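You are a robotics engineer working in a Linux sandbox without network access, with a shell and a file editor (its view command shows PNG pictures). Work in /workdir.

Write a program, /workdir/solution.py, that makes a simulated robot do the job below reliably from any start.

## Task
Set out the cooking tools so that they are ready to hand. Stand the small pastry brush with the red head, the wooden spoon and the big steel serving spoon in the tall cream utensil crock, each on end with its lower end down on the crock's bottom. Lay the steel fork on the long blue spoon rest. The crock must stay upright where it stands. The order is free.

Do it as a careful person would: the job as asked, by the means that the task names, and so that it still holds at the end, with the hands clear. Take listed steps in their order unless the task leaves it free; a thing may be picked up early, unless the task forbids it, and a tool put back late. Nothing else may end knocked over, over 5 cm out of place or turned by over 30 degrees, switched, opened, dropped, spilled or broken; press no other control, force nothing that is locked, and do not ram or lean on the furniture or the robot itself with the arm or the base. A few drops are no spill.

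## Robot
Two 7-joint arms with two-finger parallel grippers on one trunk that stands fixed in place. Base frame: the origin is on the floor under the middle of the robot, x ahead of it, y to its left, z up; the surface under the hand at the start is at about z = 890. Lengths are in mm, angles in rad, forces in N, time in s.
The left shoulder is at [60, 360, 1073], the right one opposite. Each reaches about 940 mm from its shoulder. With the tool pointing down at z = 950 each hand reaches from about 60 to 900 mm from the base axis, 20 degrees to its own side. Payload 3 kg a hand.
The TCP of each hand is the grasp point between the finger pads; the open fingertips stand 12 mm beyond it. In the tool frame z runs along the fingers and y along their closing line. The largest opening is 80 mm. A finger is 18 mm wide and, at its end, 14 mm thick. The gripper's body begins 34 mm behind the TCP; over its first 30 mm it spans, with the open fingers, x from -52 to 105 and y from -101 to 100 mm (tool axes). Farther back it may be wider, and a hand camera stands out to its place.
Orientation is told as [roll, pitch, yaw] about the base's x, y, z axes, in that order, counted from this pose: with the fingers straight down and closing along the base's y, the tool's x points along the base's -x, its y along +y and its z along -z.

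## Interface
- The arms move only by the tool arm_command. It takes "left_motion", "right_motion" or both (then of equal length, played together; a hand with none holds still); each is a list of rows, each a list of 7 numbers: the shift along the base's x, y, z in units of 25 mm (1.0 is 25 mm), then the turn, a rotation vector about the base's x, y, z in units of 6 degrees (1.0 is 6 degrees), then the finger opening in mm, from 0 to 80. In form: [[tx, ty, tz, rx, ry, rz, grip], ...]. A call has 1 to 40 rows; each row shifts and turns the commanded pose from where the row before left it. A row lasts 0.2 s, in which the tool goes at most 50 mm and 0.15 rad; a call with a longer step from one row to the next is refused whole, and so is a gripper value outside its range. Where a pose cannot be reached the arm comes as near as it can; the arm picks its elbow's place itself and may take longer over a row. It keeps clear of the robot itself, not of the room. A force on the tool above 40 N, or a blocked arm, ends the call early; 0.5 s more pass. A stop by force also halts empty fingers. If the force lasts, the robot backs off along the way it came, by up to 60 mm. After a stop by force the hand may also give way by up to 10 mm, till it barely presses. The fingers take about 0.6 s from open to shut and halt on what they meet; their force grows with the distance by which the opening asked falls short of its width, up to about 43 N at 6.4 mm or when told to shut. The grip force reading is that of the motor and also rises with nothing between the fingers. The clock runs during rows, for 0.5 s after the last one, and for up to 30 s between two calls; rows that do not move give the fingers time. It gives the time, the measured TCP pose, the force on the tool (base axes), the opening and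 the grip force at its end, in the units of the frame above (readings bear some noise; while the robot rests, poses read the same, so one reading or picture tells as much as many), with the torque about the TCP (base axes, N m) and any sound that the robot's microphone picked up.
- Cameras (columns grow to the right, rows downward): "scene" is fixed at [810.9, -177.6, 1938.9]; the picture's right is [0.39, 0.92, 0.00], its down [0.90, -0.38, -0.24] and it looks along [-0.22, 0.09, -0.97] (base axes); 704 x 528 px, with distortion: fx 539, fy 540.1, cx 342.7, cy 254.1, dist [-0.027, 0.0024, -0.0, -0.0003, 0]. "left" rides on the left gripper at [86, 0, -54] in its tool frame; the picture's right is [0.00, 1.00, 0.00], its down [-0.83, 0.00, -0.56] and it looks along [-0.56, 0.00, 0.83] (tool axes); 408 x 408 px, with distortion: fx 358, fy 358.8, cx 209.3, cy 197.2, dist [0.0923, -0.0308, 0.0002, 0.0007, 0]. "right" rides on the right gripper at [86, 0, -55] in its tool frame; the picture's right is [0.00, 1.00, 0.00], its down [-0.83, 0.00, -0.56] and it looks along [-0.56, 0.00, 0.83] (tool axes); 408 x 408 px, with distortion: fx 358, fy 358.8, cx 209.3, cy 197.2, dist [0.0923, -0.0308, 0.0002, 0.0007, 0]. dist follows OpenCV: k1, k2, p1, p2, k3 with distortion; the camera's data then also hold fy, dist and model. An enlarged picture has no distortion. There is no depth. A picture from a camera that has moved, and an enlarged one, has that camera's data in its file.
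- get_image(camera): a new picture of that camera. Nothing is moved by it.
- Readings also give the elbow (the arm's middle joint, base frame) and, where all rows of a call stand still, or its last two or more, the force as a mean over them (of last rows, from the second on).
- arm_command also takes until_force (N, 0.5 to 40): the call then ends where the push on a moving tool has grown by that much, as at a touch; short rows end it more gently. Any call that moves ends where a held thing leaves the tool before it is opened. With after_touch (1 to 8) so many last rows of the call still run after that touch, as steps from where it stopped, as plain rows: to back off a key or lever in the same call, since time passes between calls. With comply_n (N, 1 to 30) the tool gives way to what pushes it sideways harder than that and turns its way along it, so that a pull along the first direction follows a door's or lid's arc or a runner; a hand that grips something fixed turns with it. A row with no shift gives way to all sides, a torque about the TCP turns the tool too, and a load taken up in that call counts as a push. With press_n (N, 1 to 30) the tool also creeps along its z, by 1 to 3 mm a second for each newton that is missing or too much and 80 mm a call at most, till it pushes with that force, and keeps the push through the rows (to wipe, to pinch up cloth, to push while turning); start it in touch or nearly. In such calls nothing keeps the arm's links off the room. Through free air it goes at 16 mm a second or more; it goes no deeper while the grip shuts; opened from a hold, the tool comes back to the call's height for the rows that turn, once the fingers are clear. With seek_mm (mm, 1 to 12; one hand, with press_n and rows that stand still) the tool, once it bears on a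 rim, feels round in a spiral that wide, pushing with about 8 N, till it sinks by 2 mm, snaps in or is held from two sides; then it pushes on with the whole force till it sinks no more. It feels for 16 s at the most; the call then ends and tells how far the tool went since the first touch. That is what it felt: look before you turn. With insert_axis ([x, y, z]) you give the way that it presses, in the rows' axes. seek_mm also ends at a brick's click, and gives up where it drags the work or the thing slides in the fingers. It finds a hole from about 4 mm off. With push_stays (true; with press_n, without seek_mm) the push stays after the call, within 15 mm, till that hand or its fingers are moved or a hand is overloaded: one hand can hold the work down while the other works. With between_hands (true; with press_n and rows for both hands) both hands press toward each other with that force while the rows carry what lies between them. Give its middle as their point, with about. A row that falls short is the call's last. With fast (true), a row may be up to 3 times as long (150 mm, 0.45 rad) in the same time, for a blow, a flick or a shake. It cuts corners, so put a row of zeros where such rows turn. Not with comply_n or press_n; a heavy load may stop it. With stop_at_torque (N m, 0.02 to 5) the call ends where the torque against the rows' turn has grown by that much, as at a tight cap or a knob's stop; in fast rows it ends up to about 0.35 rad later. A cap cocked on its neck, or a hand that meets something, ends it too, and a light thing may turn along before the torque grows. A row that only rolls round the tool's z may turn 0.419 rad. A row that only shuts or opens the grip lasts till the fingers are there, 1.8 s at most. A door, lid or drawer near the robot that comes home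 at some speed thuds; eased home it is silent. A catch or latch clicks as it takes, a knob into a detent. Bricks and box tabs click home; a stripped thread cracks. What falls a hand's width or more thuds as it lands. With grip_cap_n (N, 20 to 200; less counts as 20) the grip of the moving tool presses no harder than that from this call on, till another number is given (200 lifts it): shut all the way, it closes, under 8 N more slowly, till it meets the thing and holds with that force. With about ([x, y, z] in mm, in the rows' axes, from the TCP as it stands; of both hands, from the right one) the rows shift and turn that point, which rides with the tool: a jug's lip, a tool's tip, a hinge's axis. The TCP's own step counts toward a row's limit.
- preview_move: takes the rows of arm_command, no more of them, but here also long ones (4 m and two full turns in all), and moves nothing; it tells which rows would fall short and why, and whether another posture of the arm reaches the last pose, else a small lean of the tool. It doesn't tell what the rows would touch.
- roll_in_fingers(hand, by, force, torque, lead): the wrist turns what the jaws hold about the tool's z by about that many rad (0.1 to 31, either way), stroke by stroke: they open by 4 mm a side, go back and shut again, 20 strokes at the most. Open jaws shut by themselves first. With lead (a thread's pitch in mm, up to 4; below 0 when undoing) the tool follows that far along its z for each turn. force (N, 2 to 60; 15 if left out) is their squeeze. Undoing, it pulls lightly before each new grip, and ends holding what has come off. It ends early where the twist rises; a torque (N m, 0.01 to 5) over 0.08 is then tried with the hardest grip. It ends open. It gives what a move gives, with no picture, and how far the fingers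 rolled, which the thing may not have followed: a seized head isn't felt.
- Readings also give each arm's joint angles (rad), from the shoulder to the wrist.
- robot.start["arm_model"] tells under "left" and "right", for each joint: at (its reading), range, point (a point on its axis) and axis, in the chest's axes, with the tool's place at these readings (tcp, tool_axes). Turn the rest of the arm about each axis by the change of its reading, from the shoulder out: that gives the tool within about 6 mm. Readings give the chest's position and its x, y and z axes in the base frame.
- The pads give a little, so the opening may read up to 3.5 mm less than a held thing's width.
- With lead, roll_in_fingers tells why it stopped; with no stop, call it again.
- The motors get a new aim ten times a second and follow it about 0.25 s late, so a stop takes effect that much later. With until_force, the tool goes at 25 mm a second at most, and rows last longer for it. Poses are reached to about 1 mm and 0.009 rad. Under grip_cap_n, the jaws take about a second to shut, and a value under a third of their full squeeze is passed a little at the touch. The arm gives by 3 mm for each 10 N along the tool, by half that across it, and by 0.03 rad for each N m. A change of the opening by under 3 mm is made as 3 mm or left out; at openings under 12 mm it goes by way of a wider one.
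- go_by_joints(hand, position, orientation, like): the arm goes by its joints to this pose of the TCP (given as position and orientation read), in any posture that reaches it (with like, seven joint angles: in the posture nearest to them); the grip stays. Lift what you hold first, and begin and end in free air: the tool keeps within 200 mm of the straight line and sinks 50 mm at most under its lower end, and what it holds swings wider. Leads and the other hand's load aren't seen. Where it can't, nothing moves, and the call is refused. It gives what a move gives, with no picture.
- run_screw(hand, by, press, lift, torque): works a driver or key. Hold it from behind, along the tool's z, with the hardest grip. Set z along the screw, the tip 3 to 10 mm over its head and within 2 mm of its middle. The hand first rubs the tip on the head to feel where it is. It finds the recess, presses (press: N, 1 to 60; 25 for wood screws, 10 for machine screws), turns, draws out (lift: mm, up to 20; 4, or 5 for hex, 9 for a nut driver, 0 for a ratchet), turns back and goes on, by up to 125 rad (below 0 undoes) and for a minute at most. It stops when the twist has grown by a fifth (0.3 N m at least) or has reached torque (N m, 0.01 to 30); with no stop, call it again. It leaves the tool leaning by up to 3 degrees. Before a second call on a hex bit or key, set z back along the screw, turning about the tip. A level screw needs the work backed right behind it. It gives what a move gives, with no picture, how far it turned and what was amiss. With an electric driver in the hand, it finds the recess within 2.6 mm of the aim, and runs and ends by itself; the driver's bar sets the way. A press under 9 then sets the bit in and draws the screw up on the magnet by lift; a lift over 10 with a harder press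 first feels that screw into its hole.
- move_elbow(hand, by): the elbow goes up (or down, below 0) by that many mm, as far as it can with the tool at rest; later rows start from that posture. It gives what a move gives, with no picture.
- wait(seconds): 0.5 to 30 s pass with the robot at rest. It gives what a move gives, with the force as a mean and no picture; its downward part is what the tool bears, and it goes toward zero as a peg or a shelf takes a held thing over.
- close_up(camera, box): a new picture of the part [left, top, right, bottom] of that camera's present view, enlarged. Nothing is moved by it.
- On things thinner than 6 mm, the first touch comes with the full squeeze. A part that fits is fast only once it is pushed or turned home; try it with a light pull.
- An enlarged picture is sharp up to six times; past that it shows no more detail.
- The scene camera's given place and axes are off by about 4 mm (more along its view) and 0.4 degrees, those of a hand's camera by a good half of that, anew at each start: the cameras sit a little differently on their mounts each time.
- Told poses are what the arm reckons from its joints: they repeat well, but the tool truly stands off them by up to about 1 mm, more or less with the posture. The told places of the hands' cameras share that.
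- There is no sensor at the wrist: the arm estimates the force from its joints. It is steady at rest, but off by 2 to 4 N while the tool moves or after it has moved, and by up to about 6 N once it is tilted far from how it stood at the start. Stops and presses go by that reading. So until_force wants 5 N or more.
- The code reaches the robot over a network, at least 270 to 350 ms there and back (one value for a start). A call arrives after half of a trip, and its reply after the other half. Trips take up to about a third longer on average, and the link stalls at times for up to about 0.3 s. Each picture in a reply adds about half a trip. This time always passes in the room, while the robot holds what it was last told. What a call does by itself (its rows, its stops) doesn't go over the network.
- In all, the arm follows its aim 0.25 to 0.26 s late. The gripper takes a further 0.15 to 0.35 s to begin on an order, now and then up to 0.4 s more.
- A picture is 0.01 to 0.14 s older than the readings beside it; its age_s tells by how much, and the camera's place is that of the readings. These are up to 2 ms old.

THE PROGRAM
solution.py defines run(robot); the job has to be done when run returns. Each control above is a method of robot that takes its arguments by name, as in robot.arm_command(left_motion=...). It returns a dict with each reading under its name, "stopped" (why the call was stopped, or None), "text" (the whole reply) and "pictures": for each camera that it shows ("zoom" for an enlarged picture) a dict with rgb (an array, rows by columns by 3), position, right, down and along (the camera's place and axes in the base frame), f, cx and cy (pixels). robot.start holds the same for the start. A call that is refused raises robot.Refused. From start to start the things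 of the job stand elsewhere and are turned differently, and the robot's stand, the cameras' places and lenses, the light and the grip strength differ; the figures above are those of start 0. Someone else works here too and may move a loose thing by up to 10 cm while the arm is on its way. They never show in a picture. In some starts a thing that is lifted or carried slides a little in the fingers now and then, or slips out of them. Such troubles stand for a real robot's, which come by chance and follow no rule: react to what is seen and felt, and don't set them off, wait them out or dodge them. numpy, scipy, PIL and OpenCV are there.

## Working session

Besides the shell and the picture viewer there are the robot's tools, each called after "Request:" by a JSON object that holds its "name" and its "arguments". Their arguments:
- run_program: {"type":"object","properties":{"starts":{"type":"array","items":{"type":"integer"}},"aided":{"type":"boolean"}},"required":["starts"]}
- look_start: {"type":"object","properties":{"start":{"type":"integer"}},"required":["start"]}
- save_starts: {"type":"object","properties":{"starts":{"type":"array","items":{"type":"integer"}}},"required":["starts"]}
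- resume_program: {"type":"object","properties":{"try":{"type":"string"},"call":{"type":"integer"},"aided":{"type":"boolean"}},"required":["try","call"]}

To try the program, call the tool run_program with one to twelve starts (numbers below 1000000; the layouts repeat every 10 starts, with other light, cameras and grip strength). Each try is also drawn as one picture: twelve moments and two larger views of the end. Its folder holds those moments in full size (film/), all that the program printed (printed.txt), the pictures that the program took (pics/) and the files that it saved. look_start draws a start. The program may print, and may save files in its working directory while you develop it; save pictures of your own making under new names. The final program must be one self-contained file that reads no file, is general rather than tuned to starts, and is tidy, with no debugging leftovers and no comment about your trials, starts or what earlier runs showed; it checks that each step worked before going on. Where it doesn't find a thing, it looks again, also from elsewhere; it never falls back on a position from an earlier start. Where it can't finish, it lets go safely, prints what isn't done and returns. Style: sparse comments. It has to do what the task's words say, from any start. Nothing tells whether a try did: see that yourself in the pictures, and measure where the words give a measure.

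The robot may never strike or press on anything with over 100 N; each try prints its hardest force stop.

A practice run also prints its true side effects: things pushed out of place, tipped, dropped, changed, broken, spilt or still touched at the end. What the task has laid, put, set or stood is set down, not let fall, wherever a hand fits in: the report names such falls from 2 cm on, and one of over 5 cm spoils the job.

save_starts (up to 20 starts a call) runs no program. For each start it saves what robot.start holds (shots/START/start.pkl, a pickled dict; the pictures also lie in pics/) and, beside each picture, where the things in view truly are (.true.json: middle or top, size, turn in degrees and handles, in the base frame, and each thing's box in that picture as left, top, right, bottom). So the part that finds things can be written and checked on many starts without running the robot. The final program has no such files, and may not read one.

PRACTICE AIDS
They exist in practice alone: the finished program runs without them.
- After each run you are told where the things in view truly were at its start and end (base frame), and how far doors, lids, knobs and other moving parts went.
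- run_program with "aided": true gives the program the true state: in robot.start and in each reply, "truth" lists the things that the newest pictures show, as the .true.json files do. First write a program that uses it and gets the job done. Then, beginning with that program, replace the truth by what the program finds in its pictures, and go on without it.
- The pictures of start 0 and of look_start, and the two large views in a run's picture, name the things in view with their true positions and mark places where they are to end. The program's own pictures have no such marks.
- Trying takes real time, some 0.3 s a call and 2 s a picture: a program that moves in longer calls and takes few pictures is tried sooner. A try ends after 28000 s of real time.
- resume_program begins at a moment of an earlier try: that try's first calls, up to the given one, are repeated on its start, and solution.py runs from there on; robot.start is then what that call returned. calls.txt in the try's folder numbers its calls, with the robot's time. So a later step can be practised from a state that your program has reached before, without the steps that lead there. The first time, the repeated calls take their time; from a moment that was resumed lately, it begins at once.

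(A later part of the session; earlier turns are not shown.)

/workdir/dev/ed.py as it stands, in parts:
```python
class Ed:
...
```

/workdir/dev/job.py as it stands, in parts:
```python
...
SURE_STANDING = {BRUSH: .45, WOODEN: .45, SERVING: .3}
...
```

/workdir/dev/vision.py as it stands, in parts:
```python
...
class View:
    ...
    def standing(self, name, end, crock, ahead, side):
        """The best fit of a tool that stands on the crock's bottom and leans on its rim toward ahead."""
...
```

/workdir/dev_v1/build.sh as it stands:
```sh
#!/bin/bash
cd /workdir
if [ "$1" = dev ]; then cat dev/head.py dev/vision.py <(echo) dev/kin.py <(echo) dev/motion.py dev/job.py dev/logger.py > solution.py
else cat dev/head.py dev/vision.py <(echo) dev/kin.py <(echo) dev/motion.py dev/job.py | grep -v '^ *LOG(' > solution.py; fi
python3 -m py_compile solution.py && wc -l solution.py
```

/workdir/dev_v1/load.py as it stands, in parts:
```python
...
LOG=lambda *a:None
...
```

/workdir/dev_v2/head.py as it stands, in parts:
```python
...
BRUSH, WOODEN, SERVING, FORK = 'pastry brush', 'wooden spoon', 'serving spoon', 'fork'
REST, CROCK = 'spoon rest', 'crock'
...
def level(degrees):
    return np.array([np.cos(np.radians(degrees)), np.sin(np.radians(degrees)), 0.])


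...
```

```bash
cd /workdir && sed -n 1,330p dev/job.py
```

```text
ORDER = (FORK, BRUSH, WOODEN, SERVING)
# Where each thing is gripped: (distance from the handle's end, the end that the camera faces, cost).
GRIPS = {BRUSH: [(186, 0, 0), (18, 208, 6)], WOODEN: [(183, 0, 0)], SERVING: [(172, 0, 0)],
         FORK: [(103, 0, 0), (103, 196, .2), (88, 0, .5), (88, 196, .6)]}
SHIFTING_GRIPS = {BRUSH: (100, 40, 186), WOODEN: (170, 110, 50), SERVING: (165, 115, 70), FORK: (100, 60)}
SLOTS = {BRUSH: 0, WOODEN: 24, SERVING: -24}
LEANS = {BRUSH: (22, 16), WOODEN: (22, 16, 11), SERVING: (22, 16, 11, 6)}
SURE = {CROCK: .42, REST: .5, BRUSH: .45, WOODEN: .6, SERVING: .55, FORK: .55}
SURE_STANDING = {BRUSH: .45, WOODEN: .45, SERVING: .3}
CERTAIN = .7
PIVOT_RANGE = {BRUSH: (-15, 15), WOODEN: (-13, 17), SERVING: (-7, 21)}
AREA = np.array([260., -430.]), np.array([1010., 660.])
REST_FLOOR = 11.


def grasp_of(shape, s, end, tilt, cost):
    """The tool's pose in the thing's frame: camera toward that end, fingers leaning toward it by tilt."""
    point = shape.spine(s)
    R = turn(UP, 0 if end < s else 180) @ turn([0, 1, 0], tilt) @ DOWNWARD
    lowest = 9 * abs(R[2, 0]) - 12 * R[2, 2]
    p = point - R[:, 2] * (6 if shape.name == FORK else 2.5)
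    p[2] = max(p[2], lowest + (1.5 if point[2] > 4.5 else .3))
    load = body(shape)
    load[:, :3] = (load[:, :3] - p) @ R
    return SimpleNamespace(name=shape.name, shape=shape, s=s, end=end, p=p, R=R, point=point, foot=shape.spine(end), load=load,
                           lowest=lowest, width=2 * shape.half_width(s), cost=cost, key=(shape.name, s, end, tilt))


def holding(grasp, p, R):
    """The tool's pose that puts the held thing at p, R."""
    return p + R @ grasp.p, R @ grasp.R


def raised(pose, by):
    return pose[0] + UP * by, pose[1]


def spheres_of(thing):
    return placed(body(thing.shape), thing.p, turn(UP, thing.yaw))[0]


def apart(a, b):
    return np.linalg.norm((a.p - b.p)[:2])


class Room:
    """What is known to be where, and the ways and poses that keep clear of it."""

    def __init__(self, arms):
        self.arms = arms
        self.things, self.standing, self.homes, self.failures = {}, {}, {}, []

    def other(self, arm):
        return self.arms[arm is self.arms[0]]

    def lying(self, *ignored):
        return np.vstack([np.zeros((0, 4))] + [spheres_of(t) for n, t in self.things.items() if n not in (CROCK, *ignored)])

    def contents(self):
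        return np.vstack([np.zeros((0, 4)), *self.standing.values()])

    def crock_gap(self, spheres, hollow=False):
        if CROCK not in self.things:
            return np.full(len(spheres), 999.)
        d = spheres[..., :3] - self.things[CROCK].p
        r = np.hypot(d[..., 0], d[..., 1])
        sideways = np.maximum(r - CROCK_OUTER, CROCK_INNER - 2 - r) if hollow else r - CROCK_OUTER
        upward = d[..., 2] - CROCK_HEIGHT
        outside = np.hypot(np.maximum(sideways, 0), np.maximum(upward, 0)) + np.minimum(np.maximum(sideways, upward), 0)
        return (outside - spheres[..., 3]).min(1)

    def clearance(self, arm, q):
        """How far the travelling arm and its load stay from the crock, the clutter and the robot."""
        p, R = arm.chain.forward(q)[:2]
        other = self.other(arm)
        links, tool = arm.links(q), placed(np.vstack([HAND, fingers(30 if arm.grasp else 80)]), p, R)
        gaps = [(tool[..., 2] - tool[..., 3]).min(1) - COUNTER - 50]
        if arm.grasp:
            load = placed(arm.grasp.load, p, R)
            own = np.linalg.norm(load[:, :, None, :3] - links[:, None, :6, :3], axis=3).min((1, 2)) - 75
            gaps += [load[..., 2].min(1) - COUNTER - 25, own]
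            tool = np.concatenate([tool, load], 1)
        whole = np.concatenate([tool, links[:, 3:]], 1)
        parked = np.vstack([other.links(other.joints())[0], placed(HAND[::4] + [0, 0, 0, 25], *other.pose())[0]])
        from_base = np.linalg.norm(tool[..., :2] - arm.shoulder[:2], axis=2).min(1)
        gaps += [self.crock_gap(whole), gap(whole, self.contents()), gap(whole, parked),
                 1050 - whole[..., 0].max(1), from_base - 110, tool[..., 0].min(1) - 120]
        return np.min(gaps, 0)

    def low_gap(self, pose, opening, *ignored):
        """Room around a hand that comes down to this pose at the counter."""
        p, R = zip(*(raised(pose, h) for h in (0, 45, 90)))
        hand, tips = placed(HAND, p, R), placed(fingers(opening), p, R)
        both = np.concatenate([hand, tips], 1)
        return min(self.crock_gap(both).min() - 4, gap(both, self.contents()).min() - 8, gap(tips, self.lying(*ignored)).min() + 5,
                   3 * ((hand[..., 2] - hand[..., 3]).min() - COUNTER - 22), 1060 - hand[..., 0].max())

    def overhang(self, arm, q):
        """How far the load's middle is beyond the near edges of the part of the counter where things have lain."""
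        if not arm.grasp:
            return 0
        corner = np.min([thing.p for thing in (arm.origin, *self.homes.values(), *self.things.values())], 0)
        return (corner - placed(arm.grasp.load, *arm.chain.forward(q)[:2])[..., :3].mean(1))[:, :2].max()

    def route(self, arm, start, goal):
        ends = self.clearance(arm, np.array([start, goal]))

        def free(a, b, leeway):
            q = np.linspace(a, b, int(np.abs(b - a).max() / .06) + 2)
            needed = np.minimum(35, (ends - 4 + 40 * np.linalg.norm(q[:, None] - [start, goal], axis=2)).min(1))
            return self.overhang(arm, q) < leeway and (self.clearance(arm, q) >= needed).all()
        between = np.linspace(start, goal, 5)
        p, R = arm.chain.forward(between)[:2]
        detours = sorted(product((0, 70, 150, 250), (0, 70, 150, -80)), key=lambda v: v[0] + abs(v[1]))
        for leeway, (up, back) in product((12, 999), detours):
            q, ok = arm.chain.solve(p + UP * up - back * unit((p - arm.shoulder) * [1, 1, 0]), R, between, 40)
            nodes, paths = [start, *q[ok & bool(up or back)], goal], {0: []}
            for j in range(1, len(nodes)):
                i = next((i for i in paths if free(nodes[i], nodes[j], leeway)), None)
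                if i is not None:
                    paths[j] = paths[i] + [nodes[j]]
            if len(nodes) - 1 in paths:
                return paths[len(nodes) - 1]
        raise Setback(f'no free way for the {arm.side} arm')

    def viewpoints(self, arm, target, R, seed):
        """Postures from which the hand's camera sees the target, with the tool turned much like R, the best first."""
        across = np.cross(UP, unit((target - arm.shoulder) * [1, 1, 0]))
        options = []
        for lean, aside, distance in product((0, 15, 30, -15), (105, -105) if arm.grasp else (0, 65, -65), (300, 350)):
            turned = turn(across, -lean) @ R
            cost = abs(lean) / 30 + abs(aside) / 100 + abs(distance - (350 if arm.grasp else 300)) / 60
            options.append((cost + 4 * max(0, .65 + (turned @ CAMERA_ALONG)[2]),
                            target - turned @ (CAMERA_AT + CAMERA_ALONG * distance + [0, aside, 0]), turned))
        cost, p, turned = map(np.array, zip(*options))
        q, ok = arm.chain.solve(p, turned, seed)
        ok &= self.clearance(arm, q) > 15
        return q[ok][np.argsort((cost + .5 * np.linalg.norm(q - seed, axis=1))[ok])]

    def feasible(self, arm, options):
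        """Of options that each hold poses and a cost, those that the arm can go through, the best first."""
        if not options:
            return []
        q, good, postures = None, np.ones(len(options), bool), []
        for i in range(len(options[0].poses)):
            q, ok = arm.chain.solve([o.poses[i][0] for o in options], [o.poses[i][1] for o in options], q, 30 if i else 70)
            good &= ok & (self.crock_gap(arm.links(q)) > 10) & (gap(arm.links(q), self.contents()) > 10)
            postures.append(q)
        postures = np.stack(postures, 1)
        slack = np.minimum(postures - arm.chain.low, arm.chain.high - postures)
        strain = (np.clip(.45 - slack, 0, None).sum(2) * 4 + np.clip(1.1 - postures[..., 3], 0, None) * 3
                  + np.abs(postures[..., 2]) * .5).max(1)
        kept = [SimpleNamespace(**{**vars(o), 'cost': o.cost + s}, arm=arm, posture=q[-1])
                for o, q, s, g in zip(options, postures, strain, good) if g]
        return sorted(kept, key=lambda o: o.cost)

    def counter_options(self, grasp, places):
        options = []
        for p, yaw in places:
            pose, on_rest = holding(grasp, p, turn(UP, yaw)), p[2] > COUNTER
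            for spare in (10,) if on_rest else (22, 11):
                room = self.low_gap(pose, grasp.width + spare, grasp.name, *[REST] * int(on_rest))
                if room >= 6:
                    options.append(SimpleNamespace(grasp=grasp, goal=None, p=p, poses=[pose, raised(pose, 90)], opening=grasp.width + spare,
                                                   cost=grasp.cost + max(0, 18 - room) / 12 + (spare < 22)))
                    break
        return options

    def rest_options(self, grasp):
        rest, options = self.things[REST], []
        for reverse, skew, roll in product((0, 180), (0, -7, 7), (0, -10, 10, -20, 20)):
            R = turn(UP, rest.yaw + reverse + skew) @ turn([1, 0, 0], roll) @ turn([0, 1, 0], -3 if reverse else 3)
            pose = holding(grasp, rest.p + UP * (REST_FLOOR + 13) - R @ UP * 10, R)
            room = self.low_gap(pose, 20, FORK, REST)
            if room >= 6:
                cost = reverse / 60 + abs(skew) / 7 + abs(roll) / 14 + max(0, 18 - room) / 12
                options.append(SimpleNamespace(grasp=grasp, goal=REST, poses=[pose, raised(pose, 70)], cost=cost))
        return options

    def crock_options(self, grasp, arm):
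        """Ways in for a tool, which is to lean away from the hand so that it settles on the far rim."""
        floor, contents = self.things[CROCK].p + UP * CROCK_FLOOR, self.contents()
        own = frame(grasp.point - grasp.foot, UP)
        hand = np.vstack([HAND, fingers(grasp.width + 14)])
        slot, options = SLOTS[grasp.name], []
        sides = (slot, slot * 1.35, slot * .5, -slot) if slot else (0, 24, -24)
        for azimuth, lean, side in product((-30, -15, 0, 15, 30), LEANS[grasp.name], sides):
            ahead, aside = level(azimuth), level(azimuth + 90)

            def pose_at(back, up, tilt):
                R = frame(UP + ahead * np.tan(np.radians(tilt)), -ahead) @ own.T
                return holding(grasp, floor - back * ahead + side * aside + UP * up - R @ grasp.foot, R)
            back = 30 if abs(side) < 30 else 22
            poses = [pose_at(back, 0, lean), pose_at(back, 15, lean * .9), pose_at(0, 175, lean * .3)]
            swept = placed(hand, *zip(*poses))
            room, crowd = self.crock_gap(swept, hollow=True).min(), gap(swept, contents).min()
            if room >= 4 and crowd > -22:
                crossing = gap(placed(grasp.load, *zip(*poses[:2])), contents).min()
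                cost = (abs(azimuth) / 30 + abs(azimuth - heading(floor - arm.shoulder)) / 60 + (22 - lean) / 12 + abs(side - slot) / 12
                        + max(0, 12 - room) / 6 + max(0, -crowd) / 15 + max(0, 4 - crossing) / 5)
                options.append(SimpleNamespace(grasp=grasp, goal=CROCK, poses=poses, ahead=ahead, side=side, lean=lean, cost=cost))
        return options

    def goal_options(self, grasp, arm):
        return self.rest_options(grasp) if grasp.name == FORK else self.crock_options(grasp, arm)

    def shift_options(self, grasp, arm):
        """Places where tools lay at the start and which are free now."""
        thing, options = self.things[grasp.name], []
        for name, home in self.homes.items():
            places = [(home.p, yaw) for yaw in (home.yaw, home.yaw + 180) if apart(home, thing) > 40 or abs(wrap(yaw - thing.yaw)) > 90]
            if places and gap(placed(body(grasp.shape), home.p, turn(UP, home.yaw)), self.lying(grasp.name))[0] > 10:
                for option in self.counter_options(grasp, places):
                    option.cost += 2 * (name != grasp.name) + (apart(home, thing) < 40)
                    options.append(option)
        return options

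    def plan(self, name, present):
        """The best pick and put that bring a thing to its goal, else to a place from which that may work."""
        thing = self.things[name]
        tilts = ((0, 0), (15, .1), (28, .3), (-12, .6)) if name == FORK else ((30, 0), (20, .4), (10, .9), (0, 1.5))
        direct = [grasp_of(thing.shape, s, end, tilt, a + b) for (s, end, a), (tilt, b) in product(GRIPS[name], tilts)]
        shifting = [grasp_of(thing.shape, s, end, tilt, i + abs(tilt) / 20) for (i, s), end, tilt
                    in product(enumerate(SHIFTING_GRIPS[name]), (0, thing.shape.length), (0, 25, -12))]
        for grasps, put_options in ((direct, self.goal_options), (shifting, self.shift_options)):
            plans = []
            for arm in self.arms:
                picks = self.feasible(arm, [o for grasp in grasps for o in self.counter_options(grasp, [(thing.p, thing.yaw)])])
                puts = self.feasible(arm, [o for pick in picks for o in put_options(pick.grasp, arm)])
                for pick in picks:
                    put = next((o for o in puts if o.grasp is pick.grasp), None)
                    if put:
                        cost = pick.cost + put.cost + .15 * np.linalg.norm(pick.posture - put.posture)
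                        plans.append((cost + .3 * self.failures.count((arm, pick.grasp.key)) ** 2 - (arm is present), pick, put))
            if plans:
                return min(plans, key=lambda plan: plan[0])[1:]
        raise Setback('neither hand can get at it')


class Job(Room):
    def __init__(self, robot):
        readings = dict(robot.start)
        super().__init__([Arm(robot, side, readings) for side in ('left', 'right')])
        self.robot = robot
        self.done, self.handled, self.lost, self.placings, self.unconfirmed = set(), set(), set(), {}, []
        self.scene_error = np.zeros(3)

    # Moving

    def travel(self, arm, goal):
        at = arm.joints()
        ahead = self.route(arm, at, goal) if np.abs(goal - at).max() > .03 else []
        while ahead:
            p = arm.chain.forward(np.linspace(at, ahead[0], 11))[0]
            bulge = np.linalg.norm(p - np.linspace(p[0], p[-1], 11), axis=1).max()
            if bulge > 130 or min(p[0, 2], p[-1, 2]) - p[:, 2].min() > 30:
                ahead.insert(0, (at + ahead[0]) / 2)
                continue
            at = ahead.pop(0)
            arrived = arm.swing(at)
            self.check_hold(arm)
            if not arrived:
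                raise Setback(f'the {arm.side} arm was stopped on its way')

    def park(self, *arms):
        for arm in arms:
            self.travel(arm, arm.rest_posture)

    def check_hold(self, arm):
        if arm.grasp and not arm.holds():
            arm.grasp = None
            raise Setback('it slipped out of the fingers')

    # Looking

    def scene_view(self, low, high, *heights):
        camera = self.robot.start['pictures']['scene']
        points = grid(np.arange(low[0], high[0] + 1, 20), np.arange(low[1], high[1] + 1, 20), heights)
        full = np.array(camera['rgb'].shape[1::-1])
        uv = np.clip(project(camera, points), 0, full)
        size = full / max(1, np.linalg.norm(camera['position'] - points.mean(0)) / camera['f'] / TopView.SCALE / 1.06)
        first, last = uv.min(0), uv.max(0)
        count = np.ceil((last - first - 8) / (size - 8)).astype(int)
        starts = [np.linspace(a, b - s, n) if n > 1 else [(a + b - s) / 2] for a, b, s, n in zip(first, last, size, count)]
        tiles = []
        for corner in np.clip(grid(*starts), 0, full - size):
            if ((uv >= corner) & (uv <= corner + size)).all(1).sum() > 8:
                box = [int(v) for v in (*corner, *(corner + size))]
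                tile = self.robot.close_up(camera='scene', box=box)['pictures']['zoom']
                tiles.append({**tile, 'position': tile['position'] - self.scene_error})
        return TopView(tiles, low - 140, high + 180, heights[0])

    def best(self, view, name, low, high, base=COUNTER, wary=False):
        shapes = [SHAPES[name]] + ([Shape(name, face_down=True)] if name in self.handled and name in FACE_DOWN else [])
        taken = self.lying(name, REST)
        for thing in sorted((t for shape in shapes for t in view.find(shape, base, low, high)), key=lambda t: -t.score):
            if thing.score < SURE[name]:
                return None
            if wary and thing.score < CERTAIN and (name in self.done or self.doubted(thing)):
                continue
            if name in (CROCK, REST) or np.median(gap(spheres_of(thing)[:, None] * [1, 1, 1, 0], taken)) > 2:
                return thing

    def doubted(self, thing):
        return any(other.shape.name == thing.shape.name and apart(other, thing) < 20 for other in self.unconfirmed)

    def note_fork(self, fork):
        """Keep a sighting of the fork that lies over the rest; it is done if it lies along the middle."""
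        if fork is None:
            return False
        rest = self.things[REST]
        along, across, _ = (fork.p - rest.p) @ turn(UP, rest.yaw)
        LOG('on rest', along, across, wrap(fork.yaw - rest.yaw), fork.score)
        if abs(across) > rest.shape.half_width(rest.shape.length / 2 + along) - 4:
            return False
        self.things[FORK] = fork
        self.done.discard(FORK)
        if abs(along) < 25 and abs(across) < 14 and abs(np.sin(np.radians(fork.yaw - rest.yaw))) < .25:
            self.done.add(FORK)
        return True

    def survey(self):
        """Find everything with the scene camera; a tool that is seen lying about is not done."""
        self.park(*self.arms)
        view = self.scene_view(*AREA, COUNTER + 8, COUNTER + CROCK_HEIGHT)
        for name in ORDER:
            self.things.pop(name, None)
        for name in SHAPES:
```

```bash
cd /workdir && sed -n 331,630p dev/job.py; cat dev/logger.py dev/sum.py dev/t21.py dev/ed.py
```

```text
            if name == FORK and name in self.handled:
                rest = self.things[REST].p
                if self.note_fork(self.best(view, name, rest - 60, rest + 60, COUNTER + REST_FLOOR)):
                    continue
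            thing, known = self.best(view, name, *AREA, wary=True), self.things.get(name)
            LOG('survey', name, thing and (thing.p, thing.yaw, thing.score))
            if thing and not (known and apart(thing, known) < 20):
                self.things[name] = thing
                self.done.discard(name)

    def seen_from_above(self, name):
        p = self.things[name].p
        return self.best(self.scene_view(p - 110, p + 110, COUNTER + CROCK_HEIGHT), name, p - 110, p + 110)

    def views(self, arm, target, R=None, seed=None):
        """Pictures of a spot by the hand's camera, from one viewpoint and then from another."""
        self.park(self.other(arm))
        R = turn(UP, heading(target - arm.shoulder)) @ DOWNWARD if R is None else R
        postures = self.viewpoints(arm, target, R, arm.rest_posture if seed is None else seed)
        for _ in range(2):
            if len(postures):
                self.travel(arm, postures[0])
                yield arm.picture()
                postures = postures[np.linalg.norm(postures - postures[0], axis=1) > .25]

    def nearer_arm(self, target):
        return min(self.arms, key=lambda arm: np.linalg.norm(arm.shoulder - target))

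    def sight(self, picture, name, p, reach=120):
        view = TopView([picture], p - reach - 140, p + reach + 140, p[2] + (CROCK_HEIGHT if name == CROCK else 8))
        thing = self.best(view, name, p - reach, p + reach, p[2])
        LOG('sight', name, thing and (thing.p - p, thing.yaw, thing.score, thing.shape is not SHAPES[name]))
        return thing

    def locate(self, arm, name, R=None, seed=None):
        """Measure a thing's place with the hand's camera, or trust the scene camera if that shows it there once more."""
        known = self.things[name]
        for picture in self.views(arm, known.p + UP * (CROCK_HEIGHT if name == CROCK else 8), R, seed):
            thing = self.sight(picture, name, known.p)
            if thing:
                self.things[name] = thing
                return thing
        if name in ORDER and self.doubted(known):
            return known
        self.unconfirmed.append(known)
        raise Setback(f'the {name} is not where it was')

    def search(self, name):
        """Go over the counter with the hands' cameras for a thing that the scene camera does not show."""
        spots = grid((470, 660, 850), (-220, 0, 220, 440), [COUNTER])
        for spot in spots[np.argsort(np.abs(spots[:, 1]), kind='stable')]:
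            for picture in self.views(self.nearer_arm(spot), spot + UP * CROCK_HEIGHT * (name == CROCK)):
                thing = self.sight(picture, name, spot, 220)
                if thing:
                    self.things[name] = thing
                    return
                break
        self.lost.add(name)
        raise Setback(f'the {name} is nowhere to be seen')

    def fix_goal(self, name):
        """Measure the crock or the rest from close by; the crock also tells how far the scene camera is off."""
        if name not in self.things:
            return self.search(name)
        rough = self.things[name].p
        error = rough - self.locate(self.nearer_arm(rough), name).p
        if name == CROCK and np.linalg.norm(error) < 25:
            self.scene_error += error
            for other in set(self.things) - {CROCK}:
                self.things[other].p -= error

    def check_fork(self, arm, R=None, seed=None):
        for picture in self.views(arm, self.things[REST].p + UP * 8, R, seed):
            self.things[REST] = self.sight(picture, REST, self.things[REST].p, 20) or self.things[REST]
            if self.note_fork(self.sight(picture, FORK, self.things[REST].p + UP * REST_FLOOR, 60)):
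                return

    def check_crock(self, arm, name):
        """Look into the crock for this tool, and see how the others stand now."""
        crock = self.things[CROCK].p
        facing = np.clip(heading(crock - arm.shoulder), -15, 15)
        R = turn(UP, facing) @ turn([0, 1, 0], -2) @ DOWNWARD
        for picture in self.views(arm, crock + UP * CROCK_HEIGHT, R, arm.joints()):
            self.things[CROCK] = self.sight(picture, CROCK, crock, 40) or self.things[CROCK]
            view = View(picture, picture['rgb'], picture['free'] > 0)
            for tool in {name, *self.standing}:
                end, ahead, side = self.placings.get(tool, (0, level(0), SLOTS[tool]))
                fit = view.standing(tool, end, self.things[CROCK].p, ahead, side)
                if fit.score < SURE_STANDING[tool]:
                    fits = [view.standing(tool, end, self.things[CROCK].p, level(a), 0) for a in range(0, 360, 60)]
                    fit = max(fits, key=lambda f: f.score)
                    LOG('all round', tool, [f.score for f in fits])
                LOG('standing', tool, fit.score, fit.p)
                if fit.score > SURE_STANDING[tool]:
                    self.standing[tool] = placed(body(SHAPES[tool]), fit.p, fit.R)[0]
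                    self.done.add(tool)
            if name in self.done:
                return

    def still_there(self, arm, name, lengthwise=()):
        """The thing as the hand's camera sees it from just above, unless it has been moved."""
        thing = self.things[name]
        view = TopView([arm.picture()], thing.p - 220, thing.p + 220, thing.p[2] + 8)
        near, *others = (view.refine(thing.shape, thing.p + d * level(thing.yaw), thing.yaw) for d in (0, *lengthwise))
        LOG('near', name, (near.p - thing.p) @ turn(UP, thing.yaw), wrap(near.yaw - thing.yaw), near.fit, max([0] + [o.fit for o in others]))
        if near.fit > .38 and all(other.fit < near.fit + .03 for other in others):
            return near

    # Working

    def approach(self, name):
        arm = None
        for _ in range(3):
            pick, put = self.plan(name, arm)
            if pick.arm is arm:
                break
            arm = pick.arm
            self.locate(arm, name, pick.poses[0][1], pick.posture)
        LOG('plan', name, arm.side, *pick.grasp.key[1:], pick.cost, put.cost, put.goal)
        return pick, put

    def pick_up(self, pick):
        arm, grasp, thing = pick.arm, pick.grasp, self.things[pick.grasp.name]
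        self.travel(arm, pick.posture)
        arm.opening = pick.opening
        try:
            if not arm.glide(raised(pick.poses[0], 35), step=5, touch=7):
                raise Setback('the hand met something')
            near = self.still_there(arm, grasp.name, [k * d for k in (-1, 1) for d in range(24, 110, 16)])
            if not near:
                raise Setback('it has been moved')
            along = level(near.yaw)
            pose = holding(grasp, near.p + along * ((thing.p - near.p) @ along), turn(UP, near.yaw))
            if not (arm.glide(raised(pose, 14), step=4, touch=6) and arm.glide(pose, step=2, touch=6)):
                base = arm.pose()[0][2] - grasp.lowest
                LOG('touch', base)
                if base > thing.p[2] + 22:
                    raise Setback('the fingers met something')
                arm.shift(UP * (base + grasp.p[2] + .5 - arm.aim[0][2]))
            arm.grip(0)
            LOG('width', arm.width(), grasp.width)
            if not max(1.5, grasp.width - 4.5) < arm.width() < grasp.width + 3:
                arm.grip(max(pick.opening, min(80, arm.width() + 8)))
                raise Setback('the fingers missed it')
            arm.grasp, arm.origin = grasp, pick
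            self.handled.add(grasp.name)
            del self.things[grasp.name]
            self.standing.pop(grasp.name, None)
            LOG(arm.picture() and 'pic')
        finally:
            arm.glide(raised(arm.aim, 20), pick.poses[1], step=15)
        self.check_hold(arm)

    def set_down(self, arm, place):
        if arm.glide(raised(place.poses[0], 15), step=5, touch=6):
            arm.glide(raised(place.poses[0], .5), step=2, touch=5)
        LOG('laid', arm.pose()[0][2] - place.poses[0][0][2])
        arm.grasp = None
        arm.grip(max(13, arm.width() + 8))
        arm.glide(raised(arm.aim, 12), place.poses[1], step=12)
        arm.grip(80)

    def lay_on_rest(self, arm, put):
        for _ in range(3):
            self.travel(arm, put.posture)
            arm.glide(raised(put.poses[0], 35), step=5, touch=6)
            if not arm.holds() or self.still_there(arm, REST):
                self.set_down(arm, put)
                self.check_fork(arm, put.poses[0][1], put.posture)
                return
            arm.glide(put.poses[1], step=15)
            self.locate(arm, REST, put.poses[0][1], put.posture)
            options = self.feasible(arm, self.rest_options(put.grasp))
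            if not options:
                break
            put = options[0]
        raise Setback('no way onto the rest')

    def insert(self, arm, put, slack):
        """Lower the held tool till it stands on the crock's bottom; if it does not get there, draw it out again."""
        bottom, above, entry = put.poses
        self.travel(arm, put.posture)
        pivot = pivot_in_hand(arm.picture(), *arm.pose(), put.grasp)
        LOG('put', put.ahead, put.side, put.lean, put.cost, 'pivot', pivot)
        if not PIVOT_RANGE[put.grasp.name][0] < pivot < PIVOT_RANGE[put.grasp.name][1]:
            raise Setback('it has swung in the fingers')
        if arm.glide(above, step=5, touch=6) or arm.holds() and arm.shift(UP * 10) and arm.glide(above, step=4, touch=5):
            arm.glide(raised(bottom, -16), step=2.5, touch=5)
        height = arm.pose()[0][2] - bottom[0][2]
        LOG('stood', height)
        if not arm.holds():
            return True
        if -14 < height < slack:
            crock = self.seen_from_above(CROCK)
            LOG('crock', crock and (crock.p - self.things[CROCK].p, crock.score))
            if crock is None or apart(crock, self.things[CROCK]) < 20:
                arm.shift(UP)
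                return True
        arm.glide(entry, step=12)
        self.check_hold(arm)
        if height <= -14:
            raise Setback('it does not reach the bottom')
        return False

    def stand_in_crock(self, arm, put):
        grasp, blocked = put.grasp, []
        crock = self.seen_from_above(CROCK)
        LOG('crock', crock and (crock.p - self.things[CROCK].p, crock.score))
        unsure = crock is None or apart(crock, self.things[CROCK]) > 8
        while unsure or not self.insert(arm, put, 14 + 5 * len(blocked)):
            if not unsure:
                blocked.append(put.side)
            self.locate(arm, CROCK, seed=put.posture)
            options = [o for o in self.feasible(arm, self.crock_options(grasp, arm)) if o.side not in blocked]
            if not options:
                raise Setback('no way into the crock')
            put, unsure = options[0], False
        arm.grasp = None
        arm.grip(grasp.width + 16)
        p, R = arm.aim
        arm.glide((p - put.ahead * 28 + UP * 4, R), step=10)
        arm.grip(80)
        arm.glide((p - put.ahead * 110 + UP * 60, R), step=15)
        self.placings[grasp.name] = grasp.end, put.ahead, put.side
        foot = put.poses[0][0] + put.poses[0][1] @ grasp.R.T @ (grasp.foot - grasp.p)
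        R = frame(UP + put.ahead * .6, -put.ahead) @ frame(grasp.point - grasp.foot, UP).T
        self.standing[grasp.name] = placed(body(grasp.shape), foot - R @ grasp.foot, R)[0]
        self.check_crock(arm, grasp.name)

    def move(self, name):
        goal = REST if name == FORK else CROCK
        if goal not in self.things:
            self.search(goal)
        if name not in self.things and name in self.handled:
            arm = self.nearer_arm(self.things[goal].p)
            self.check_fork(arm) if name == FORK else self.check_crock(arm, name)
            if name in self.done:
                return
        if name not in self.things:
            self.search(name)
        pick, put = self.approach(name)
        self.failures.append((pick.arm, pick.grasp.key))
        self.pick_up(pick)
        if put.goal is None:
            self.travel(pick.arm, put.posture)
            self.set_down(pick.arm, put)
        else:
            (self.lay_on_rest if name == FORK else self.stand_in_crock)(pick.arm, put)

    def let_go(self):
        """Put back what a hand still holds."""
        for arm in self.arms:
            if arm.holds():
                try:
                    self.travel(arm, arm.origin.posture)
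                except Setback:
                    if arm.holds():
                        arm.glide(raised(arm.aim, 60), raised(arm.origin.poses[1], 120), arm.origin.poses[1], touch=10)
            if arm.holds():
                self.set_down(arm, arm.origin)
            arm.grasp = None
            if arm.opening < 80:
                arm.grip(80)

    def attempt(self, step, *arguments):
        try:
            step(*arguments)
        except (Setback, self.robot.Refused) as setback:
            print(*arguments, f'- {setback}' if arguments else setback)
            LOG('SETBACK', *arguments, setback)

    def work(self):
        self.attempt(self.survey)
        for arm in self.arms:
            arm.calibrate()
        for name in (CROCK, REST):
            self.attempt(self.fix_goal, name)
        self.homes = {name: self.things[name] for name in ORDER if name in self.things}
        for tries in (4, 3):
            for name, _ in product(ORDER, range(tries)):
                if name not in self.done and not self.lost & {name, REST if name == FORK else CROCK}:
                    self.attempt(self.move, name)
                    if name not in self.done:
                        self.attempt(self.let_go)
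                        self.attempt(self.survey)
            self.attempt(self.survey)
            if self.done >= set(ORDER):
                break
        return [name for name in ORDER if name not in self.done]


def run(robot):
    left = Job(robot).work()
    if left:
        print('Not done:', ', '.join(left))

import pickle as _pickle, time as _time
_log = open('log.txt', 'w')
def _fmt(a):
    if isinstance(a, (tuple, list)): return '(' + ' '.join(_fmt(x) for x in a) + ')'
    if isinstance(a, np.ndarray): return np.array2string(a, precision=2 if np.abs(a).max(initial=0) < 7 else 1, suppress_small=True, max_line_width=300).replace('\n', '')
    if isinstance(a, (float, np.floating)): return f'{a:.2f}'
    return str(a)
def LOG(*a):
    _log.write('## ' + ' '.join(_fmt(x) for x in a) + '\n'); _log.flush()
_NAMES = (BRUSH, WOODEN, SERVING, FORK, REST, 'utensil crock', 'crock')
class _Spy:
    def __init__(s, robot):
        s._r, s.start, s.Refused, s.n, s.state, s.known, s.pics = robot, robot.start, robot.Refused, 0, dict(robot.start), {}, []
    def __getattr__(s, name):
        def call(**k):
            s.n += 1
            try: r = getattr(s._r, name)(**k)
            except s.Refused as e:
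                _log.write(f'{s.n} {name} REFUSED {e}\n'); raise
            s.state.update(r); line = f'{s.n} {name}'
            h = k.get('hand') or ('left' if 'left_motion' in k else 'right' if 'right_motion' in k else None)
            if h and name != 'preview_move':
                line += f" {h[0]} t={r['clock']} p={r[h+'_position']} w={r[h+'_grip_width']} F={r[h+'_wrist_force']}"
                if 'like' in k: line += f" dq={np.abs(np.array(k['like'])-r[h+'_joint angles']).max():.2f}"
                extra = [l for l in r['text'].split('\n') if not l.startswith(('left_', 'right_', 'chest', 'clock', 'left joints', 'right joints', 'stops so'))]
                if extra or r['stopped']: line += ' !! ' + ' | '.join(extra).replace('the force on the tool changed by as much as was asked; the commanded pose now lies on the row', 'TOUCH#').split('#')[0][:170]
            elif name == 'preview_move': line += ' ' + r['text'][:150]
            else: line += ' ' + str(k.get('camera', ''))
            for t in r.get('truth', []):
                if t['name'] not in _NAMES: continue
                c = np.array(t.get('centre') or t['top']); key = (*c, t['yaw'])
                old = s.known.get(t['name']); s.known[t['name']] = key
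                inhand = False
                for hh in ('left', 'right'):
                    p = np.array(s.state[hh + '_position']); R = Rot.from_euler('xyz', s.state[hh + '_orientation']).as_matrix() @ DOWNWARD
                    if 'handles' in t and 1 < s.state[hh + '_grip_width'] < 45 and s.state[hh + '_gripper_force'] > 10 and np.linalg.norm(c - p) < 130 and hh == h and abs(((c - p) @ R)[1]) < 12:
                        line += f"\n      held {t['name']} c={_fmt((c-p)@R)} h={_fmt((t['handles'][0]-p)@R)} foot={t['foot_top_z'][0]}"; inhand = True
                if not inhand and old is not None and np.abs(np.subtract(old, key)).max() > 1.5:
                    line += f"\n      moved {t['name']} c={c.tolist()} yaw={t['yaw']} tilt={t.get('tilt')} z={t.get('foot_top_z')} h={t.get('handles')}"
            for cam, pic in r.get('pictures', {}).items():
                s.pics.append(dict(call=s.n, cam=cam, asked=k.get('camera'), pic={a: b for a, b in pic.items() if a != 'rgb'}, truth=r.get('truth'),
                                   state={a: b for a, b in s.state.items() if a.startswith(('left_', 'right_'))}))
                _pickle.dump(s.pics, open('pics.pkl', 'wb'))
            _log.write(line + '\n'); _log.flush()
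            return r
        return call
_run = run
def run(robot):
    t = _time.time()
    _run(_Spy(robot))
    LOG('real time', _time.time() - t, 'cpu', _time.process_time())
import sys,re,numpy as np
for d in sys.argv[1:]:
    print('==',d); last={}; call=''
    for l in open(d+'/log.txt'):
        l=l.rstrip()
        if l[0].isdigit(): call=l
        m=re.match(r'\s+held (.*) c=\[(.*?)\] h=\[(.*?)\]',l)
        if m:
            n=m[1]; v=np.array((m[2]+' '+m[3]).split(),float)
            if n in last and np.abs(v-last[n]).max()>2.6: print('  slide',n[:5],'call',call.split()[0],call.split()[1][:6],np.round(last[n]).astype(int),'->',np.round(v).astype(int),re.search(r'w=\S+',call)[0]); last[n]=v
            last.setdefault(n,v)
        if l.startswith('## plan'): last={}
        if 'INJECT' in l or 'SETBACK' in l or 'real time' in l or ('!!' in l and 'TOUCH' not in l) or 'REFUSED' in l or (l.startswith('## sight') and 'None' in l): print('  ',l[:200])
        m=re.match(r'\s+moved (.*?) c=\[(.*?)\]',l)
        if m and (m[1] in('crock','spoon rest','utensil crock') or float(m[2].split(',')[2])<905): print('  ',call.split()[0],l.strip()[:90])
exec(open('/workdir/dev/load.py').read())
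import re
# standing fits all round: present vs absent
res={}
for d in sys.argv[1:]:
    P={p['call']:p for p in pics(d).values() if p['asked'] in('left','right')}; call=0; seen=set(); inside=set(); ends={}
    c=np.array([*CR[int(d[-1])],890.]); todo=[]
    for l in open(d+'/log.txt'):
        if l[0].isdigit(): call=int(l.split()[0])
        m=re.match(r'## plan (.*?) (left|right) (\S+) (\S+)',l)
        if m: ends[m[1]]=float(m[4]); cur=m[1]
        if l.startswith('## stood') and float(l.split()[2])<14: inside.add(cur)
        m=re.match(r'## sight crock \(\[(.*?)\]',l)
        if m and call in P and (not todo or len(inside)>len(todo[-1][1]) or d.endswith('41')): todo.append((call,set(inside),dict(ends)))
    for call,ins,en in todo:
        pic=P[call]['pic']; v=View(pic,pic['rgb'],np.ones((408,408),bool))
        t=max(TopView([pic],c-200,c+200,1052).find(SHAPES[CROCK],COUNTER,c-20,c+20),key=lambda t:t.score)
        for tool in (BRUSH,WOODEN,SERVING):
            if tool in ins and not d.endswith('41'): continue
            f=[v.standing(tool,en.get(tool,0),t.p,level(a),0).score for a in range(0,360,60)]
            res.setdefault((tool,tool in ins),[]).append((round(float(max(f)),2),int(np.argmax(f))*60,d[-2:],call))
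for k,v in res.items(): print(k,len(v),sorted(v)[::-1][:8])
class Ed:
    def __init__(s,f): s.f=f'/workdir/dev/{f}.py'; s.s=open(s.f).read()
    def __call__(s,a,b,n=1):
        assert s.s.count(a)==n,(a,s.s.count(a)); s.s=s.s.replace(a,b); open(s.f,'w').write(s.s)
```

```bash
cd /workdir && python3 - <<'E'
exec(open('dev/ed.py').read())
j=Ed('job')
j("""SURE_STANDING = {BRUSH: .45, WOODEN: .45, SERVING: .3}
""","""SURE_STANDING = {BRUSH: .45, WOODEN: .45, SERVING: .3}
SURE_STANDING_ELSEWHERE = {BRUSH: .3, WOODEN: .58, SERVING: .55}
""")
j("""                fit = view.standing(tool, end, self.things[CROCK].p, ahead, side)
                if fit.score < SURE_STANDING[tool]:
                    fits = [view.standing(tool, end, self.things[CROCK].p, level(a), 0) for a in range(0, 360, 60)]
                    fit = max(fits, key=lambda f: f.score)
                    LOG('all round', tool, [f.score for f in fits])
                LOG('standing', tool, fit.score, fit.p)
                if fit.score > SURE_STANDING[tool]:
""","""                fit, sure = view.standing(tool, end, self.things[CROCK].p, ahead, side), SURE_STANDING[tool]
                if fit.score < sure:
                    LOG('all round', tool, fit.score)
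                    fits = [view.standing(tool, end, self.things[CROCK].p, level(a), 0) for a in range(0, 360, 60)]
                    fit, sure = max(fits, key=lambda f: f.score), SURE_STANDING_ELSEWHERE[tool]
                LOG('standing', tool, fit.score, fit.p)
                if fit.score > sure:
""")
E
dev/build.sh dev; cat dev/t2.py dev/load.py; cat dev/scores.py; ls runs | tail -5; nproc
```

```text
1246 solution.py
exec(open('dev/load.py').read())
def make(s):
    st=pickle.load(open(f'shots/{s}/start.pkl','rb')); job=Job(SimpleNamespace(start=st))
    for a in job.arms:
        a.readings[a.side+'_joint angles']=a.rest_posture; p,R=a.chain.forward(a.rest_posture)[:2]
        a.readings[a.side+'_position']=p[0]; a.readings[a.side+'_orientation']=Rot.from_matrix(R[0]@DOWNWARD).as_euler('xyz')
    for t in json.load(open(f'shots/{s}/pics/000_scene.true.json'))['things']:
        if t['name'] in OUTLINES: job.things[t['name']]=SimpleNamespace(shape=SHAPES[t['name']],p=np.array([*t['centre'][:2],890.]),yaw=t['yaw'])
    job.things[CROCK]=SimpleNamespace(p=np.array([*CR[s%10],890.]),yaw=0)
    job.homes={n:job.things[n] for n in ORDER}
    return job
def predict(job,put):
    grasp=put.grasp; foot = put.poses[0][0] + put.poses[0][1] @ grasp.R.T @ (grasp.foot - grasp.p)
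    R = frame(UP + put.ahead * .6, -put.ahead) @ frame(grasp.point - grasp.foot, UP).T
    job.standing[grasp.name] = placed(body(grasp.shape), foot - R @ grasp.foot, R)[0]
if __name__=='__main__':
  for s in range(10):
    job=make(s); o=f'{s}'; t0=time.time()
    for n in ORDER:
        try: a,b=job.plan(n,None)
        except Setback: o+=f' | {n} NONE'; continue
        o+=f' | {n[:4]} {a.arm.side[0]} {a.grasp.key[1:]} {a.cost:.1f} {b.cost:.1f}'+(f' az{heading(b.ahead):.0f} s{b.side:.0f} l{b.lean}' if b.goal==CROCK else ' SHIFT' if b.goal is None else '')
        del job.things[n]
        if b.goal==CROCK: predict(job,b)
    print(o,f'{time.time()-t0:.1f}s')
import pickle,glob,json,sys,time
exec(''.join(open(f'/workdir/dev/{f}.py').read()+'\n' for f in ('head','vision','kin','motion','job')))
LOG=lambda *a:None
np.set_printoptions(precision=1,suppress=True,linewidth=200)
def pics(d):
    P=pickle.load(open(f'{d}/pics.pkl','rb')); F=[f for f in sorted(glob.glob(f'{d}/pics/*.png'),key=lambda f:int(f.split('/')[-1].split('_')[0])) if '/000_' not in f]
    assert len(P)==len(F),(len(P),len(F))
    for p,f in zip(P,F):
        p['file']=f; p['n']=int(f.split('/')[-1].split('_')[0]); p['pic']['rgb']=np.ascontiguousarray(cv2.imread(f)[...,::-1])
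    return {p['n']:p for p in P}
def truth(p,name):
    return next((t for t in p['truth'] or [] if t['name']==name),None)
def fake_arm(p,load=None):
    a=Arm.__new__(Arm); a.side=p['cam']; a.readings=p['state']; a.load=load
    a.robot=SimpleNamespace(get_image=lambda camera:{'pictures':{camera:p['pic']}}); return a
CR={0:(770,40),1:(884,-9),2:(877,-11),3:(807,45),4:(808,18),5:(770,90),6:(720,-10),7:(837,-53),8:(825,-43),9:(790,95)}
import sys,re,collections,numpy as np
S=collections.defaultdict(list)
for d in sys.argv[1:]:
    for l in open(d+'/log.txt'):
        l=l.rstrip()
        m=re.match(r'## (survey|sight) (.*?) \(\[.*\] \S+ (\S+?)( \w+)?\)$',l)
        if m: S[m[1],m[2]].append(float(m[3]))
        m=re.match(r'## near (.*?) \[.*\] \S+ (\S+) (\S+)$',l)
        if m: S['near',m[1]].append(float(m[2])); S['nearmargin',m[1]].append(float(m[2])-float(m[3]))
        m=re.match(r'## standing (.*?) (\S+) \[',l)
        if m: S['standing',m[1]].append(float(m[2]))
        m=re.match(r'## plan (.*?) (left|right)',l)
        if m: name=m[1]
        m=re.match(r'## put .* pivot (\S+)',l)
        if m: S['pivot',name].append(float(m[1]))
        m=re.match(r'## (stood|laid|touch) (\S+)',l)
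        if m: S[m[1],name].append(float(m[2]))
        m=re.match(r'## width (\S+) (\S+)',l)
        if m: S['width',name].append(float(m[1])-float(m[2]))
        m=re.match(r'## crock \(\[.*\] (\S+)\)',l)
        if m: S['above','crock'].append(float(m[1]))
        m=re.match(r'## camera shift \w+ (\S+)',l)
        if m: S['shift',''].append(float(m[1]))
for k in sorted(S):
    v=np.sort(S[k]); print(f'{k[0]:10s} {k[1][:8]:8s} n={len(v):3d} low',v[:4].round(2).tolist(),'med',np.median(v).round(2),'high',v[-3:].round(2).tolist())
010_start45
010_start46
010_start47
010_start48
010_start49
2
```

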